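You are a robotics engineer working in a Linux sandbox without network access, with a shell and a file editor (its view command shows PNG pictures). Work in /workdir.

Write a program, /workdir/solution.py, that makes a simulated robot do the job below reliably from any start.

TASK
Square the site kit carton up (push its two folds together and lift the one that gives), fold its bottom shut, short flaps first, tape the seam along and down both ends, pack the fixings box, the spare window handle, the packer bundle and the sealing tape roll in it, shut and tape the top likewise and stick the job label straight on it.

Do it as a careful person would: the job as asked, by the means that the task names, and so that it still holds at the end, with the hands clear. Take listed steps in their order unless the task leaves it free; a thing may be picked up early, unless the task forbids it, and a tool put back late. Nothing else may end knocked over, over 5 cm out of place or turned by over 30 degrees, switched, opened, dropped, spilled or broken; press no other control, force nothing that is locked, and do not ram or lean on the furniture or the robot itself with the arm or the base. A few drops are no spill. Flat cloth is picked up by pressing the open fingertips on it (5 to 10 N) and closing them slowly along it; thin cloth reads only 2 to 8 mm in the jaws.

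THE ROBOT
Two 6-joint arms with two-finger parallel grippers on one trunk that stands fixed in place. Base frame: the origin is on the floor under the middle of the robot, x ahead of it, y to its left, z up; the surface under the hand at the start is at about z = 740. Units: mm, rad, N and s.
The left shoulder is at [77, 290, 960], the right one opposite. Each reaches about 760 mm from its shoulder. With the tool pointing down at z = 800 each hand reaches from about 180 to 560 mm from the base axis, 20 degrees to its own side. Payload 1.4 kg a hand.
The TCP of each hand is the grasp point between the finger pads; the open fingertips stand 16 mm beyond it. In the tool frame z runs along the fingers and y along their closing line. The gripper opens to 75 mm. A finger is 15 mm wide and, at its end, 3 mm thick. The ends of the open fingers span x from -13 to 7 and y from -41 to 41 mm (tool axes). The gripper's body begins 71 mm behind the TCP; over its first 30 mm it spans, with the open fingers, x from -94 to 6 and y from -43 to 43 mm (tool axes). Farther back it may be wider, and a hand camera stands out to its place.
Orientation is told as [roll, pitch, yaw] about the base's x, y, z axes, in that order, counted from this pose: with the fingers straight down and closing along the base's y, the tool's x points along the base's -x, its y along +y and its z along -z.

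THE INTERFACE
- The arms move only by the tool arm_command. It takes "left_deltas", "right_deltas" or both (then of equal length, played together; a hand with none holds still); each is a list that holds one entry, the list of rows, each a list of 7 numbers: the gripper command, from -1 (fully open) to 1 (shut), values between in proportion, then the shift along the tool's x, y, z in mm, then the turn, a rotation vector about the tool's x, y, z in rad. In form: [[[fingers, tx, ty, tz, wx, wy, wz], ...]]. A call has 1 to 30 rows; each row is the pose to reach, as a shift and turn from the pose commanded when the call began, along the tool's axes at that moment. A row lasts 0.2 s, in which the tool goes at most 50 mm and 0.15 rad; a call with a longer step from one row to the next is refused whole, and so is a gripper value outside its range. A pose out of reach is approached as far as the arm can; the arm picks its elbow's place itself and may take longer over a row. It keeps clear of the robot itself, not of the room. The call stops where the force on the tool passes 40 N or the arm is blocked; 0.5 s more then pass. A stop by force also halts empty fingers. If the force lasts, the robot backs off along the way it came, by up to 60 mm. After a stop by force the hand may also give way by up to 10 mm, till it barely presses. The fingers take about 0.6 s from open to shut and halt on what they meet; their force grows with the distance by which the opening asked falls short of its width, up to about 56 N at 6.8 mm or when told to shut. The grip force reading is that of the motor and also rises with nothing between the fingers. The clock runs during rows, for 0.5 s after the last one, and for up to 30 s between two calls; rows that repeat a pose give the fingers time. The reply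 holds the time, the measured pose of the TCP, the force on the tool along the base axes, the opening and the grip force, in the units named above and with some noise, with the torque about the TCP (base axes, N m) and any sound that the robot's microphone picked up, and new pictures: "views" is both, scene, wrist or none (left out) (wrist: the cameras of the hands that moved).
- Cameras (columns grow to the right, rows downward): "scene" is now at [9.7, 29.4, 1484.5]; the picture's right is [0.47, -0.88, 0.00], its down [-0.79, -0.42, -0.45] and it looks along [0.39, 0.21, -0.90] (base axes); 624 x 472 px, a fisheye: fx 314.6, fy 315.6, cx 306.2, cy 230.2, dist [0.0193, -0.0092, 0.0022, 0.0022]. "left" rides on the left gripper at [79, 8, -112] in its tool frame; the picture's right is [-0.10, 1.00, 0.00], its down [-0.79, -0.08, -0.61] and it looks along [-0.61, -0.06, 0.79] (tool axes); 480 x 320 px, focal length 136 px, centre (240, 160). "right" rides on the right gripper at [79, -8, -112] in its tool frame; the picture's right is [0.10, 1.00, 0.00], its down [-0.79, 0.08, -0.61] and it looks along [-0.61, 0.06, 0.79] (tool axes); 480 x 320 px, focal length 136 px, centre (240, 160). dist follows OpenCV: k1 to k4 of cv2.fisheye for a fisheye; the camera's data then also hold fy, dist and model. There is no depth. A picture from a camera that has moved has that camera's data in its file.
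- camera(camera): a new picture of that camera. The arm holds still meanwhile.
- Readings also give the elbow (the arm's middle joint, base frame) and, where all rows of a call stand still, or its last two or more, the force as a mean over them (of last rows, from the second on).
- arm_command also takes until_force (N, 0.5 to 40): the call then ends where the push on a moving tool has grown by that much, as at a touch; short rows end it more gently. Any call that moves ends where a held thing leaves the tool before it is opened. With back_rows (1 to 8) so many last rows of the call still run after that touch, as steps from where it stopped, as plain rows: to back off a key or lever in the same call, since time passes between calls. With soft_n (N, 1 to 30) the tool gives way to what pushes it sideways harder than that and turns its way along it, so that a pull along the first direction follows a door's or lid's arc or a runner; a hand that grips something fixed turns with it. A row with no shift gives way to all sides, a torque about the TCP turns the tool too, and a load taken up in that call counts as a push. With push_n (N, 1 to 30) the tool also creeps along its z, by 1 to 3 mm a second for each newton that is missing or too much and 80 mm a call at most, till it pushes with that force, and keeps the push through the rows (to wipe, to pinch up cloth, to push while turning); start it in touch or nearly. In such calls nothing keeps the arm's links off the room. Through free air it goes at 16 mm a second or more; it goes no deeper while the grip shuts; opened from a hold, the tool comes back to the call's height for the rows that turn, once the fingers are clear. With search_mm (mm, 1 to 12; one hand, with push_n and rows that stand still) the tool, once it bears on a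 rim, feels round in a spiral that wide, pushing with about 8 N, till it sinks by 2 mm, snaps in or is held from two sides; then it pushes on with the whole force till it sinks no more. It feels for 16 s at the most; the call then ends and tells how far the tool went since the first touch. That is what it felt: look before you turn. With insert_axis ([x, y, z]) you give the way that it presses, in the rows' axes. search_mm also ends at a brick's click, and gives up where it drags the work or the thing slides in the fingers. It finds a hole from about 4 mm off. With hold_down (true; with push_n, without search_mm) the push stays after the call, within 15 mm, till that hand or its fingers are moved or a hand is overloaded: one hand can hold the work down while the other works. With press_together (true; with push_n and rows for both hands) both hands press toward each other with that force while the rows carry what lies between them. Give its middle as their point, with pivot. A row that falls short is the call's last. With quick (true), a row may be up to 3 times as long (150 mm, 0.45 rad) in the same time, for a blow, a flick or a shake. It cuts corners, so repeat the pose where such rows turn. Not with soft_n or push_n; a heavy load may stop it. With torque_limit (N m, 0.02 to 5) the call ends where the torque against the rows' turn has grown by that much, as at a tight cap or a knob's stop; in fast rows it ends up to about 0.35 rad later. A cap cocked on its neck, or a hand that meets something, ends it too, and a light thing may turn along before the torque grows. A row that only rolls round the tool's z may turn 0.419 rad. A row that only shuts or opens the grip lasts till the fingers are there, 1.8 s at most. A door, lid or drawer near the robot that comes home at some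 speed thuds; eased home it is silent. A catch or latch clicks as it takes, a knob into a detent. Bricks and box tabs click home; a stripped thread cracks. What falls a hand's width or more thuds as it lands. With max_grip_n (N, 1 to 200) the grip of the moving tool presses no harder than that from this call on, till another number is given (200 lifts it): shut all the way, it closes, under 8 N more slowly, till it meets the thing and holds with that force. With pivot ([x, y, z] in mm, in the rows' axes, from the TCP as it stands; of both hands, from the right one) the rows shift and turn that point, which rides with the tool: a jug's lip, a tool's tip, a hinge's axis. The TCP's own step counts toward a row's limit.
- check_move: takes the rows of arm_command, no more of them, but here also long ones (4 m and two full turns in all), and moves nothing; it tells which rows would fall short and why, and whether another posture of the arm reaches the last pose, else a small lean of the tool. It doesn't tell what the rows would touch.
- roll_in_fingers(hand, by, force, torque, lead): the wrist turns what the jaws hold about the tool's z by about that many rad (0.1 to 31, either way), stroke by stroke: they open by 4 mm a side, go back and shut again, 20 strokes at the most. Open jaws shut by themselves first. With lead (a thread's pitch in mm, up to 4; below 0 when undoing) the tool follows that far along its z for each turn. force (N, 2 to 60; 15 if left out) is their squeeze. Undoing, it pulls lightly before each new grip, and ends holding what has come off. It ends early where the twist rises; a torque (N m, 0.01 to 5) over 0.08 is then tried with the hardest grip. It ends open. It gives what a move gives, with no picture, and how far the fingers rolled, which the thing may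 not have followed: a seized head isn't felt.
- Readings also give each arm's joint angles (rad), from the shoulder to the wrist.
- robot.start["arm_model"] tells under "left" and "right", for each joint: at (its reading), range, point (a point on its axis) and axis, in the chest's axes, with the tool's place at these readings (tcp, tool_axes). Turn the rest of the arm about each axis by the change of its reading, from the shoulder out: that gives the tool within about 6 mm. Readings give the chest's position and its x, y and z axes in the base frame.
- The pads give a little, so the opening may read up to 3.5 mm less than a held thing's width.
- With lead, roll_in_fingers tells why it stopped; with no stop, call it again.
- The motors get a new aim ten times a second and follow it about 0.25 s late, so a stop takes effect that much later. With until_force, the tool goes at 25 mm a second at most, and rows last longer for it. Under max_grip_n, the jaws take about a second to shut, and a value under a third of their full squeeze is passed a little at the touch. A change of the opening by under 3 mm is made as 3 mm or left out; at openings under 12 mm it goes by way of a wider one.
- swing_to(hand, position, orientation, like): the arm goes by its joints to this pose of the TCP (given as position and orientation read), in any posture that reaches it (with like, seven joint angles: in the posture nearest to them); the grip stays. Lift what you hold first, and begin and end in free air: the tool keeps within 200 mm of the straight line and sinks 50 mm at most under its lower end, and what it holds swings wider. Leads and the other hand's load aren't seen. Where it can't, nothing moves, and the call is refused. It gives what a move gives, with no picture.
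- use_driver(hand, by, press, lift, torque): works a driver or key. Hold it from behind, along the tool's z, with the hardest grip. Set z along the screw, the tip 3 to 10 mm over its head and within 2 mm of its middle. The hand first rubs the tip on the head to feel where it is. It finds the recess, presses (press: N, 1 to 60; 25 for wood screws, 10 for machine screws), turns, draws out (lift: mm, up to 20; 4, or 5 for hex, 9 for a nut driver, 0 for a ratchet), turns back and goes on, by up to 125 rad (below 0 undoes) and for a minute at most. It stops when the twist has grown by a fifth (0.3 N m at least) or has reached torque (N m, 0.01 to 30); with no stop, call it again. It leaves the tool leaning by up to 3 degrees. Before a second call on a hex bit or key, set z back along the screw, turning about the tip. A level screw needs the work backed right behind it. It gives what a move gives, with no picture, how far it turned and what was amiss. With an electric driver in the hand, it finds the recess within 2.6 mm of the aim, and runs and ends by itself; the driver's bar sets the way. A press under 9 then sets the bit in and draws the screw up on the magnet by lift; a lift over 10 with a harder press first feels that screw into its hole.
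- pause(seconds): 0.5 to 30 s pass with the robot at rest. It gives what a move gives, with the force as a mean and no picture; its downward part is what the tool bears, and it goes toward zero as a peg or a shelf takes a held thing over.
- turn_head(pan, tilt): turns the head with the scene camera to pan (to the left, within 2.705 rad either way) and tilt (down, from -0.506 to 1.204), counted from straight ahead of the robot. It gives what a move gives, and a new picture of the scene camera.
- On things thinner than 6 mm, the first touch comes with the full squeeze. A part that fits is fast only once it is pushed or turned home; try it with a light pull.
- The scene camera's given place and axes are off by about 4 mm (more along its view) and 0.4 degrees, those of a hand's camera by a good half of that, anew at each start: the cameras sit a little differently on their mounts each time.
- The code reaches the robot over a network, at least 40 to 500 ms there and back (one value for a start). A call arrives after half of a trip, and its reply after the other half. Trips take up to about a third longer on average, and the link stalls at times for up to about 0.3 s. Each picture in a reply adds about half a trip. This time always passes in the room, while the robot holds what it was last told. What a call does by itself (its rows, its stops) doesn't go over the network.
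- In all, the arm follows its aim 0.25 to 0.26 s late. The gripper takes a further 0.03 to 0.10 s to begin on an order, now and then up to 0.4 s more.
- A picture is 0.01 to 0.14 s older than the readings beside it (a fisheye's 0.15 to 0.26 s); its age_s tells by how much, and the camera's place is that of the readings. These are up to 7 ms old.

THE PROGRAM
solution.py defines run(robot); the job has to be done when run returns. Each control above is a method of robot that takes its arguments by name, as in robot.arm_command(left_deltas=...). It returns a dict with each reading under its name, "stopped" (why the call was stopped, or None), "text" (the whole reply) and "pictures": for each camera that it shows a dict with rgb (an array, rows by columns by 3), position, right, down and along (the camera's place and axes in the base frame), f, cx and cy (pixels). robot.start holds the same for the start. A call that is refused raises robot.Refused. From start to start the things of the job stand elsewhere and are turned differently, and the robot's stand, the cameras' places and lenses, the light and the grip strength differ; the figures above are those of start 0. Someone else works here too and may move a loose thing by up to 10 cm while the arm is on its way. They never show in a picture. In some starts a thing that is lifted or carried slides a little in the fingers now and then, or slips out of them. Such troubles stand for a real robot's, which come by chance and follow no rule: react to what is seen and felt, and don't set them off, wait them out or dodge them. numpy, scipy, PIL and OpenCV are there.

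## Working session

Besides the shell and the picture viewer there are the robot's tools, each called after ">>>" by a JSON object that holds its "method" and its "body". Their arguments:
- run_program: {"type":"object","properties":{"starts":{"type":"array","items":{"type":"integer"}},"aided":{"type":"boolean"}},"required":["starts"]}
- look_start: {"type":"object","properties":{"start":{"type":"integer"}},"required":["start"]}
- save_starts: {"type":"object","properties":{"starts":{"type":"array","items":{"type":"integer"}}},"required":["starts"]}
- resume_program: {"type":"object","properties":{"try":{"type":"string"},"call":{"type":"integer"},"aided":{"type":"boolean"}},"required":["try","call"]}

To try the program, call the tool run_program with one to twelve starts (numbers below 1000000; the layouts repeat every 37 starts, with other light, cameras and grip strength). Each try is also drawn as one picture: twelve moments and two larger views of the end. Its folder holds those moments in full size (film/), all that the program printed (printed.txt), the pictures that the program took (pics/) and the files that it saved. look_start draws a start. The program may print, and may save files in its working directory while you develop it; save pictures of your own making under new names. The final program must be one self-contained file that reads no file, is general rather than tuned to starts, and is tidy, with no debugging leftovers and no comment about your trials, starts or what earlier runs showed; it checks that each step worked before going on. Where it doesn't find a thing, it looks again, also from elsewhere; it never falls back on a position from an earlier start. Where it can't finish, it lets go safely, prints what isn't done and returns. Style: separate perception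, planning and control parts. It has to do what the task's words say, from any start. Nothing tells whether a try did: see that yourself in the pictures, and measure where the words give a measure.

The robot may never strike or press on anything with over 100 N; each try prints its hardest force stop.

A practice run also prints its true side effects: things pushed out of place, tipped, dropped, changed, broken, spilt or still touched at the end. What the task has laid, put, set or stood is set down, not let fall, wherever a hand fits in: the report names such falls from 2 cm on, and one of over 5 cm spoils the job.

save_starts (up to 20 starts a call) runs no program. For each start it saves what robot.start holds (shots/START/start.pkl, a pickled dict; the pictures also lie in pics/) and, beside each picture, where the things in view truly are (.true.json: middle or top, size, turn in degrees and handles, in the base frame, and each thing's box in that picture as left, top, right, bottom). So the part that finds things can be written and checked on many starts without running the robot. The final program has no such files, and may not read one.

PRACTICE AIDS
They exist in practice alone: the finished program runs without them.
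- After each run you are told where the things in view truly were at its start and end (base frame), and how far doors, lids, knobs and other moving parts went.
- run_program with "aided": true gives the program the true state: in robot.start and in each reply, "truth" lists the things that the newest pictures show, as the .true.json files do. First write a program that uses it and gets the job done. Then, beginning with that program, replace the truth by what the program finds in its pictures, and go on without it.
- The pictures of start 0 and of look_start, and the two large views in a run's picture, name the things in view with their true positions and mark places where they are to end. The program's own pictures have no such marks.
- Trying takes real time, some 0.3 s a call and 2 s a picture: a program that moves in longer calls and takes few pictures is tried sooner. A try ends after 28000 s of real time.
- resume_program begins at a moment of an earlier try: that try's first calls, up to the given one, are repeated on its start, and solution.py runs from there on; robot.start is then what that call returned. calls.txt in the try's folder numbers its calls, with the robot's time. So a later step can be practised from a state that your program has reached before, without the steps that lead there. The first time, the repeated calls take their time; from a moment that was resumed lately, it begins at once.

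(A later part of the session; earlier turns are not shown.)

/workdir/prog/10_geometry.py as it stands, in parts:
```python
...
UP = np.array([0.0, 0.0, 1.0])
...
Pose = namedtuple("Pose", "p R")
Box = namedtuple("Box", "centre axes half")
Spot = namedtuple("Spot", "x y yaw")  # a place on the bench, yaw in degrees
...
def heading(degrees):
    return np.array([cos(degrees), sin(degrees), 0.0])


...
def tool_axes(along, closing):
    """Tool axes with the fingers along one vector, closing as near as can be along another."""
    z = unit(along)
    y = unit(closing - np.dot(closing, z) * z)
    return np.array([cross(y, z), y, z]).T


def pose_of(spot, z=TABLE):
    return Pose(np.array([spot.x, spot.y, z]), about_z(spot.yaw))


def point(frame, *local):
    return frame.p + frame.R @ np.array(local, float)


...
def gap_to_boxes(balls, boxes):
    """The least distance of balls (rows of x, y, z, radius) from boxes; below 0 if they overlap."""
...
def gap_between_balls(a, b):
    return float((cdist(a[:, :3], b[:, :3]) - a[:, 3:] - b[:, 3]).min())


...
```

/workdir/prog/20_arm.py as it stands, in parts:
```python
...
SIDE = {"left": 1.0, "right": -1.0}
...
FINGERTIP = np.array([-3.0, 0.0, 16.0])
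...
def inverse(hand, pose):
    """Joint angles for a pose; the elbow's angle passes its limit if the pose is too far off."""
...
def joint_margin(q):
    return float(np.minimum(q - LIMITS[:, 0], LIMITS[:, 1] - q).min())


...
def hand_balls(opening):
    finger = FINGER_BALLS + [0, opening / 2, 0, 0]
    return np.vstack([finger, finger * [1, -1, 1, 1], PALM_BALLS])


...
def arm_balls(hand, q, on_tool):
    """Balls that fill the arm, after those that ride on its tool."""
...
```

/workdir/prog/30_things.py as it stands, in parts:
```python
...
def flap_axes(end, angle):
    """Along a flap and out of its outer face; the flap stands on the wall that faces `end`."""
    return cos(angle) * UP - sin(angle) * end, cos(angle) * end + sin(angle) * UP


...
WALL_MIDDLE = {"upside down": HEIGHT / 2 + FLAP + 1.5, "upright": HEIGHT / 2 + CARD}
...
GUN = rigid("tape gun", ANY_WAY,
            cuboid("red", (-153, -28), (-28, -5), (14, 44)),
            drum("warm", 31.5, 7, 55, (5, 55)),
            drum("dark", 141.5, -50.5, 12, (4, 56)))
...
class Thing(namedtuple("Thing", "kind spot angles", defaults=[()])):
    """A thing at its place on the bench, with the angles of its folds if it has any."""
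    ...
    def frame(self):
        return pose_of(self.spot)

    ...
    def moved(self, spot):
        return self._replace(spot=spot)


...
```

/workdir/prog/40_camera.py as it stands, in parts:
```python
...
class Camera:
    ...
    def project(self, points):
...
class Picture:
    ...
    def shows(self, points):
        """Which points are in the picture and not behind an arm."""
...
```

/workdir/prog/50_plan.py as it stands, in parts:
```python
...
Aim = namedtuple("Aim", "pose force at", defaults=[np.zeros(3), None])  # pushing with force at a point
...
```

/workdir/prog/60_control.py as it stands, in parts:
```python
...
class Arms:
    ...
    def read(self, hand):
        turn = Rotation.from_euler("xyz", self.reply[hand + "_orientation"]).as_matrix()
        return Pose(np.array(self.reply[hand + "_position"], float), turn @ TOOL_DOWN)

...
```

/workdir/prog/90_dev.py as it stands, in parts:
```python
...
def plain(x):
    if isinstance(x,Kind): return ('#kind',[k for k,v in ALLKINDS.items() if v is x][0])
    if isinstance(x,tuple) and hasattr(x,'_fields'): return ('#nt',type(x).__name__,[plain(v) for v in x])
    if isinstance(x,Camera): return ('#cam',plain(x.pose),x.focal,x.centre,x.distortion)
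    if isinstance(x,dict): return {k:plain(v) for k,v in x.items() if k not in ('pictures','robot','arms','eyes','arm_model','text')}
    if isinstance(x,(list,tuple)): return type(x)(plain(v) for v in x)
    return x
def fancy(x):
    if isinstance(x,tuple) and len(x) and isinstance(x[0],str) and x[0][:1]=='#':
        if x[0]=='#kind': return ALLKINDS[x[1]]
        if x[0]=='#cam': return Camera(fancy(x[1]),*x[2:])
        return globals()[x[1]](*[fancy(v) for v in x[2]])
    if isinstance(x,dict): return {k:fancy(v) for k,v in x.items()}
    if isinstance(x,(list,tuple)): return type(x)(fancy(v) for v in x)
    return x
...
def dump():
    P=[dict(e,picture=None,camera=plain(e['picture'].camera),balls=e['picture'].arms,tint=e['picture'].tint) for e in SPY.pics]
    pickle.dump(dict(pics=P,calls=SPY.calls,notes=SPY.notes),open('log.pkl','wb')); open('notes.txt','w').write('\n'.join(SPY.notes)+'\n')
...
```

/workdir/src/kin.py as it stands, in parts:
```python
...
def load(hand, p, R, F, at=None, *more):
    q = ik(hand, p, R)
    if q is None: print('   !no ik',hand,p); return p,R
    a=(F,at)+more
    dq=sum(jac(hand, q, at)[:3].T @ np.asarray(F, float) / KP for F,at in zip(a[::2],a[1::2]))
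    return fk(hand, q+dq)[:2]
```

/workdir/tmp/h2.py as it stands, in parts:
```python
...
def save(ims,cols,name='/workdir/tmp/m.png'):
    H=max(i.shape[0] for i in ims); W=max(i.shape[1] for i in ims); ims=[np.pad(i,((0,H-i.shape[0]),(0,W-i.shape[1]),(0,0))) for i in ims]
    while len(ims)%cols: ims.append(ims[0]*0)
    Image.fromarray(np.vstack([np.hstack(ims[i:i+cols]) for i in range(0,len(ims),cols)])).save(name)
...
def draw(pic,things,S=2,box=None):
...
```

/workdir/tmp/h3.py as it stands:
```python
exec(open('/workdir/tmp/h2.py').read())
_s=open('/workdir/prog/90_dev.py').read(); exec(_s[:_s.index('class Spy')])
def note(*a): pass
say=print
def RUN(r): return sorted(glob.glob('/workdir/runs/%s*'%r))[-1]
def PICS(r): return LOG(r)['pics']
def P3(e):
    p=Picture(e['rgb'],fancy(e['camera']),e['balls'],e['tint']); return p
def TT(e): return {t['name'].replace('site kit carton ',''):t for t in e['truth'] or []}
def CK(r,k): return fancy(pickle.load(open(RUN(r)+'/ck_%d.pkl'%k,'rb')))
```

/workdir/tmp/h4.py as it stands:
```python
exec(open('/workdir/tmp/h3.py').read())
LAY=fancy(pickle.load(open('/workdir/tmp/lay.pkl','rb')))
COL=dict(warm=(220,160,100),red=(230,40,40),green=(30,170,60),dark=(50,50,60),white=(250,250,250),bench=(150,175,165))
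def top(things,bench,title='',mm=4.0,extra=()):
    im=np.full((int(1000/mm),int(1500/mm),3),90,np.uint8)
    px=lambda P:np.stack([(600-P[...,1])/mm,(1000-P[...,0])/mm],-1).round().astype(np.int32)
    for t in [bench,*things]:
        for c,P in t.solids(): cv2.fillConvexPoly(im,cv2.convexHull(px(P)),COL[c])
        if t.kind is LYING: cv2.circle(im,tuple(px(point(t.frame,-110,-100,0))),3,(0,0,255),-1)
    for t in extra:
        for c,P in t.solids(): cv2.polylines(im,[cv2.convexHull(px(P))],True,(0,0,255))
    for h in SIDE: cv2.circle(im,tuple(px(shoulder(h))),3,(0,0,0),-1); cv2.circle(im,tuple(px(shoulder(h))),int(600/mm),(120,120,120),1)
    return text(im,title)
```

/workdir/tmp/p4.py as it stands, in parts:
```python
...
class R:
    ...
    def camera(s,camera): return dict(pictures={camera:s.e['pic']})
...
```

View /workdir/tmp/m.png

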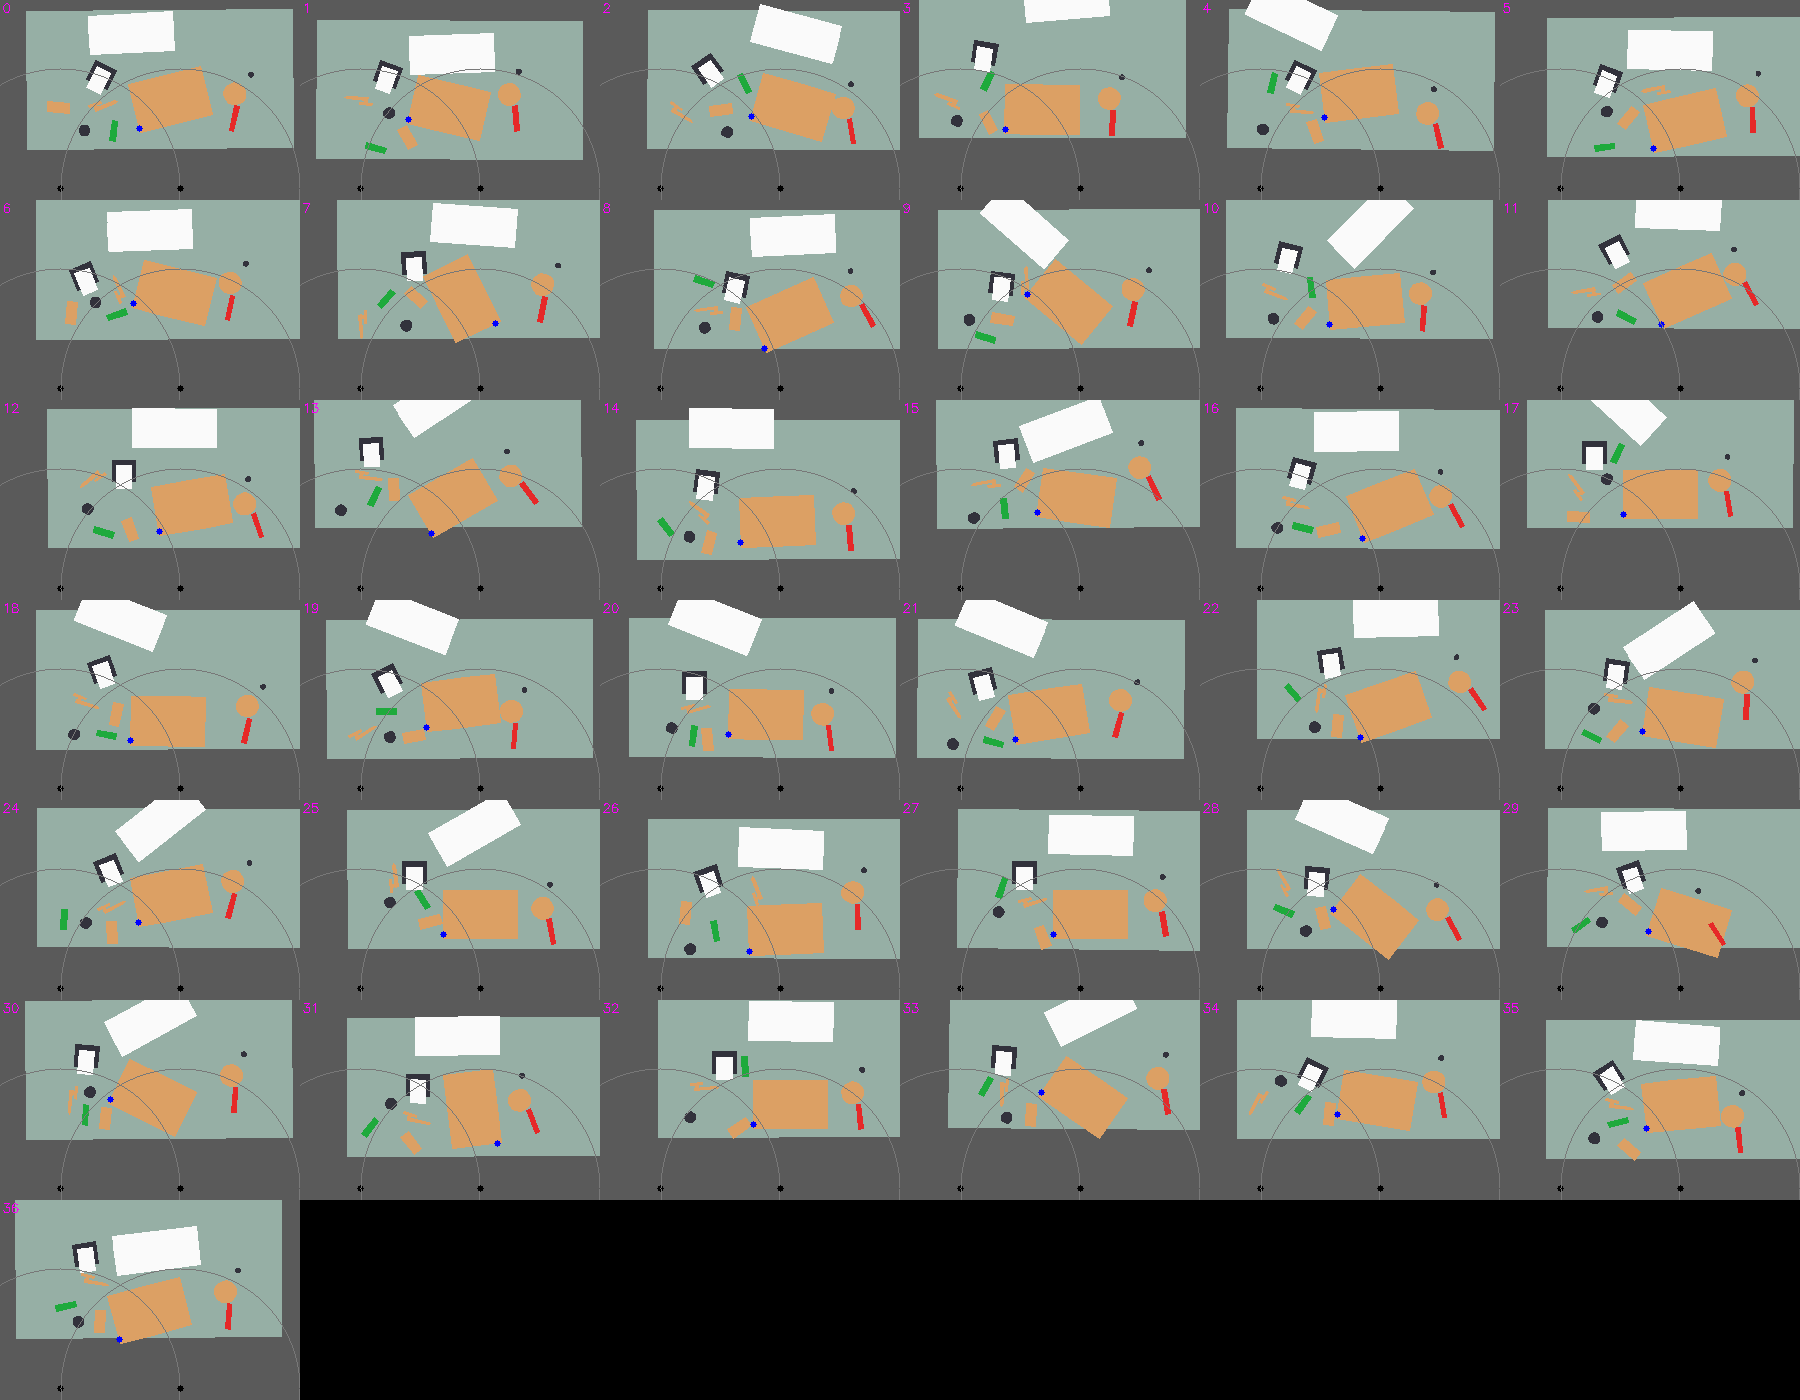

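```bash
cd /workdir && cat > tmp/fixlay.py <<'E'
exec(open('/workdir/tmp/h4.py').read())
for n,L in LAY.items():
    th=L['things']; l=th['leaflet']
    if abs(l.spot.yaw)>8 or l.spot.x>L['bench'].spot.x+290: th['leaflet']=l.moved(Spot(L['bench'].spot.x+220,th['carton'].spot.y-50,0))
LAY[29]['things']['tape gun']=Thing(GUN,Spot(450,-620,15))
for r in sorted(glob.glob('/workdir/runs/*/ck_0.pkl')):
    try: d=fancy(pickle.load(open(r,'rb'))); n=int(r.split('start')[1].split('/')[0].split('_')[0])%37; LAY[n]=dict(things=d['job']['things'],bench=d['job']['bench'])
    except Exception as e: pass
pickle.dump(plain(LAY),open('/workdir/tmp/lay.pkl','wb'))
E
python3 tmp/fixlay.py
cat > tmp/a.py <<'E'
exec(open('/workdir/tmp/h4.py').read())
X,Y=np.eye(3)[:2]
def touching(frame,place,along,closing,force=np.zeros(3),contact=FINGERTIP):
    R=frame.R@tool_axes(np.array(along,float),np.array(closing,float)); at=point(frame,*place)
    return Aim(Pose(at-R@contact,R),frame.R@force,at)
def hollow(frame,mid,angles):
    B=[]
    for facing,a in zip((0,180,90,270),angles):
        end,ac=heading(facing),heading(facing+90)
        out,up,wide=(110,44,73) if facing%180==0 else (75,48,110)
        al,fa=flap_axes(end,a); hinge=out*end+(mid+up)*UP
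        B.append(Box(point(frame,*(hinge+al*37.2+fa*1.75)),frame.R@np.array([al,ac,fa]).T,np.array([37.2,wide,1.75])))
        B.append(Box(point(frame,*((out+1.75)*end+(mid+up)/2*UP)),frame.R@np.array([UP,ac,end]).T,np.array([(mid+up)/2,wide,1.75])))
    return B
def short(hand,frame,mid,a,p):
    s=SIDE[hand]; end=-s*X; al,fa=flap_axes(end,a); y,t0,t1,l0,l1,r=p
    t=np.interp(a,[0,135],[t0,t1]); l=np.interp(a,[0,135],[l0,l1])
    return touching(frame,110*end+(mid+44)*UP+58*al+5*fa+y*Y,-UP-np.tan(np.radians(t))*end-s*np.tan(np.radians(l))*Y,heading(r))
Ws=[Spot(x,y,-25) for x,y in ((360,-150),(360,60),(460,-120),(460,60))]
HB=hand_balls(0)
def ev(v,verbose=False):
    m=c=g=1e9
    for W in Ws:
        f=pose_of(W)
        for mid in WALL_MIDDLE.values():
            for a in (0,50,100,140):
                B=hollow(f,mid,(a,a,0,0)); bl={}
                for h,p in (('left',v[:6]),('right',v[6:])):
                    q=inverse(h,short(h,f,mid,a,p).pose); jm=joint_margin(q); m=min(m,jm); bl[h]=arm_balls(h,q,HB)
                    cc=gap_to_boxes(bl[h][np.r_[7:10,17:len(bl[h])]],B); c=min(c,cc)
                    if verbose and (jm<0.1 or cc<5): print(W,mid,a,h,q,cc)
                g=min(g,gap_between_balls(bl['left'],bl['right']))
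    return m,c,g
def cost(v):
    m,c,g=ev(v); return -min(m/0.15,c/8,g/25)-0.03*(min(m/.15,2)+min(c/8,2)+min(g/25,2))
rng=np.random.default_rng(int(sys.argv[1]))
lo=np.array([-35,0,0,-20,-20,0]*2,float); hi=np.array([35,50,35,45,45,180]*2,float)
best=None
for rl in (0,90,180,-90):
  for rr in (0,90,180,-90):
    v=np.array([0,20,15,10,10,rl,0,10,10,10,10,rr],float); c=cost(v)
    if c>8: continue
    for k in range(220):
        w=v+rng.normal(size=12)*np.array([8,6,6,6,6,12]*2)*(rng.random(12)<0.35); w[[0,1,2,3,4,6,7,8,9,10]]=np.clip(w,lo,hi)[[0,1,2,3,4,6,7,8,9,10]]; d=cost(w)
        if d<c: v,c=w,d
    print(rl,rr,v.round(),np.round(ev(v),2),flush=True)
E
timeout 550 python3 tmp/a.py 0
```

```text
0 0 [ -9.   9.  23.   3.   8.   7. -35.   8.   8.  22.  10.  15.] [ -0.3 -16.   61.8]
0 90 [ 3. 23. 35. 19.  9. -2. -3.  3.  2. 31. 12. 56.] [ -0.3 -16.6  47.6]
0 180 [ -4.  10.   8.   4.   8. -31. -35.   0.   0.  31.  13. 209.] [-0.1 -7.3 12.6]
0 -90 [  -6.    8.   30.   18.    1.  -44.   35.    0.   19.   45.   35. -104.] [ -0.1 -13.1  43.3]
90 0 [ 12.  17.  21.  14.  12.  71. -23.   0.  26.  35.  35.  80.] [ 0.1 -9.6 50.9]
90 90 [ 10.  37.   7.  25.  15.  77. -26.  11.  20.  38.  28.  78.] [ -0.2 -11.2  51. ]
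90 180 [ 17.  38.  27.  -1.  17.  53. -13.   0.   3.  43.  27. 171.] [ 0.2 -0.6 42.4]
90 -90 [ -11.   26.   28.   10.   15.  109.   23.   13.   16.   45.   34. -109.] [ 0.   1.6 12.1]
180 0 [  3.  31.  32.   5.  -8. 180. -24.  20.  23.  35.  11.   7.] [ -0.3 -16.5  82.3]
180 90 [-32.  35.  35.  30. -13. 173.   3.   3.  17.  30.  30.  19.] [ -0.2 -16.7  54. ]
180 180 [ 12.   7.   5.  28.  23. 177. -33.   0.   1.  42.  19. 187.] [  0.  -13.6  61. ]
180 -90 [  21.   15.   27.   12.   -1.  182.   11.    0.    0.   39.   15. -103.] [ -0.1 -11.6  25.1]
-90 0 [ 35.  19.   4.   8.  -2. -32. -24.  12.   6.  28.  -1.  17.] [ -0.3 -19.1  52.8]
-90 90 [-35.  25.  16.   9.  43. -41.   5.   0.  13.  45.  36. 180.] [-0.  -5.7 71.2]
-90 180 [-32.  38.  27.  -3.   6. -52.   6.   0.   8.  45.  42. 200.] [ -0.2 -10.5  56.2]
-90 -90 [ -22.   34.   22.   15.    9.  -45.  -35.    1.    0.   27.    4. -109.] [ -0.2 -10.7  27.6]
```

```bash
cd /workdir && sed -n '1,/^def short/p' tmp/a.py | head -n -1 > tmp/h5.py && cat > tmp/a.py <<'E'
exec(open('/workdir/tmp/h5.py').read())
def short(hand,frame,mid,a,p):
    s=SIDE[hand]; end=-s*X; al,fa=flap_axes(end,a); y,t0,t1,l0,l1,r,r1=p
    t=np.interp(a,[0,135],[t0,t1]); l=np.interp(a,[0,135],[l0,l1])
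    return touching(frame,110*end+(mid+44)*UP+np.interp(a,[45,120],[58,42])*al+5*fa+y*Y,-UP-np.tan(np.radians(t))*end-s*np.tan(np.radians(l))*Y,heading(np.interp(a,[0,135],[r,r1])))
HB=hand_balls(0)
def ev(h,v,Ws,mid):
    m=c=g=1e9
    for W in Ws:
        f=pose_of(W)
        for a in (0,50,100,138):
            B=BB[W,mid,a]; q=inverse(h,short(h,f,mid,a,v).pose); m=min(m,joint_margin(q)); bl=arm_balls(h,q,HB)
            c=min(c,gap_to_boxes(bl[np.r_[7:10,17:len(bl)]],B)); g=min(g,(-SIDE[h]*(bl[:36,:3]-f.p)@f.R[:,0]-bl[:36,3]).min())
    return m,c,g
def cost(*a):
    m,c,g=ev(*a); return -min(m/0.15,c/8,1+(g+25)/25)-0.03*(min(m/.15,2)+min(c/8,2))
rng=np.random.default_rng(0); h=sys.argv[1]
lo=np.array([-45,-20,-20,-30,-30,-999,-999]); hi=np.array([45,50,40,45,45,999,999])
for mid in WALL_MIDDLE.values():
  for yaw in (-25,-40,-55):
    Ws=[Spot(x,y,yaw) for x,y in ((360,-150),(360,60),(455,-100),(455,0))]; BB={(W,mid,a):hollow(pose_of(W),mid,(a,a,0,0)) for W in Ws for a in (0,50,100,138)}
    R=[]
    for r in (0,90,180,-90):
        v=np.array([0,10,10,10,10,r,r],float); c=cost(h,v,Ws,mid)
        for k in range(260):
            w=np.clip(v+rng.normal(size=7)*np.array([8,7,7,7,7,14,14])*(rng.random(7)<0.45)*(1.5 if k<120 else .6),lo,hi); d=cost(h,w,Ws,mid)
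            if d<c: v,c=w,d
        R.append((c,v))
    for c,v in sorted(R,key=lambda r:r[0])[:2]: print(h,mid,yaw,v.round(),np.round(ev(h,v,Ws,mid),2),flush=True)
E
timeout 550 python3 tmp/a.py left > tmp/o1 & timeout 550 python3 tmp/a.py right > tmp/o2; wait; cat tmp/o1 tmp/o2
```

```text
left 124.0 -25 [-11.  40.  17.  -1.  -1. 138.  90.] [ 0.5 18.1  6.5]
left 124.0 -25 [-11.  44.  17.  18.   9. -18.  82.] [ 0.5 17.8  6.1]
left 124.0 -40 [  7.  38.  17.   5.   2. 134.  89.] [ 0.6 17.9  5.6]
left 124.0 -40 [ 7. 43. 17. 25. -2. 84. 94.] [ 0.6 17.7  5.3]
left 124.0 -55 [ -8.  36.  17. -26.  -0. 152.  91.] [ 0.6 17.8  5.3]
left 124.0 -55 [-16.  36.  17. -21.  13.  62.  81.] [ 0.5 17.4  4.2]
left 51.5 -25 [  7.  45.  18.  -8.   5. 103.  85.] [ 0.4 17.5  8.2]
left 51.5 -25 [-27.  38.  11.  10.  -4.  82. 143.] [ 0.5 16.3  1. ]
left 51.5 -40 [ 8. 39. 14. -4. 10. 67. 52.] [ 0.5 16.5  1.2]
left 51.5 -40 [ 23.  36.  16. -20. -19. 104. 109.] [ 0.5 16.7  1.1]
left 51.5 -55 [-11.  36.  18.   7.  -1. 184.  92.] [ 0.4 17.8  6. ]
left 51.5 -55 [-12.  46.  17.   1.   1. 171.  87.] [ 0.4 17.7  5.3]
right 124.0 -25 [  11.  -20.   11.   30.   24. -177. -130.] [  0.3  14.4 -10.5]
right 124.0 -25 [-22. -12. -11.  35.   8. 161. 196.] [ 0.3 12.2 -6.5]
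right 124.0 -40 [   3.   -9.   13.   28.   19. -202. -131.] [ 0.4 16.6  1.7]
right 124.0 -40 [-14.  10.   1.  33.  10. 132. 226.] [ 0.3 14.2 -5.9]
right 124.0 -55 [  9.  29.  14.  40.  13. 141. 255.] [ 0.4 19.   9.1]
right 124.0 -55 [ -24.    9.    1.   21.    6. -155. -147.] [ 0.2 13.7 -5.5]
right 51.5 -25 [ 11.  -5.  12.  30.  22.  94. 224.] [ 0.3 14.5 -4.2]
right 51.5 -25 [-20.   7.  -5.  39.   7. 148. 208.] [ 0.4 14.5 -3.6]
right 51.5 -40 [-35.  -6.  -0.  14.   4. 195. 173.] [ 0.3 16.5 11.7]
right 51.5 -40 [ -36.    0.   -5.   26.    4. -152. -185.] [ 0.4 15.8  6.2]
right 51.5 -55 [   2.   19.   17.   19.   10. -152. -105.] [ 0.3 16.9  3. ]
right 51.5 -55 [  2.   4.  18.  23.   9. 174. 249.] [ 0.4 15.7  1.3]
```

```bash
cd /workdir && cat > tmp/a.py <<'E'
exec(open('/workdir/tmp/h4.py').read())
ims=[]
for r in ('052_start105','052_start132'):
    P=PICS(r); d=CK(r,1); g=d['job']['things']['tape gun']; f=d['job']['things']['label feeder']; print(g.spot,d['T'].get('red tape gun'))
    for e in P:
        p=P3(e)
        if p.shows(point(g.frame,100,-30,30)[None])[0] and (e['cam']=='right' or e is P[1]):
            c=p.camera.project(np.array([point(g.frame,x,y,z) for x in (-150,155) for y in (-65,60) for z in (0,58)])); a=c.min(0).clip(0).astype(int); b=c.max(0).astype(int)+5
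            s=int(420/(b-a).max()); 
            if s>0: ims.append(draw(p,[g],s,(*a,*b))[:420,:420])
save(ims[:12],4)
E
python3 tmp/a.py
```

```text
Spot(x=np.float64(486.6635489486284), y=np.float64(-507.83714575326155), yaw=np.float64(21.768519315974313)) {'name': 'red tape gun', 'centre': [474.0, -513.0, 769.0], 'size': [307.0, 125.0, 58.0], 'yaw': 22.0, 'tilt': 0, 'foot_top_z': [740.0, 798.0], 'handles': [[393.0, -563.0, 769.0]]}
Spot(x=np.float64(497.6181422404344), y=np.float64(-474.9255192703362), yaw=np.float64(-10.357835110127912)) {'name': 'red tape gun', 'centre': [487.0, -479.0, 769.0], 'size': [307.0, 125.0, 58.0], 'yaw': -12.0, 'tilt': 0, 'foot_top_z': [740.0, 798.0], 'handles': [[392.0, -478.0, 769.0]]}
```

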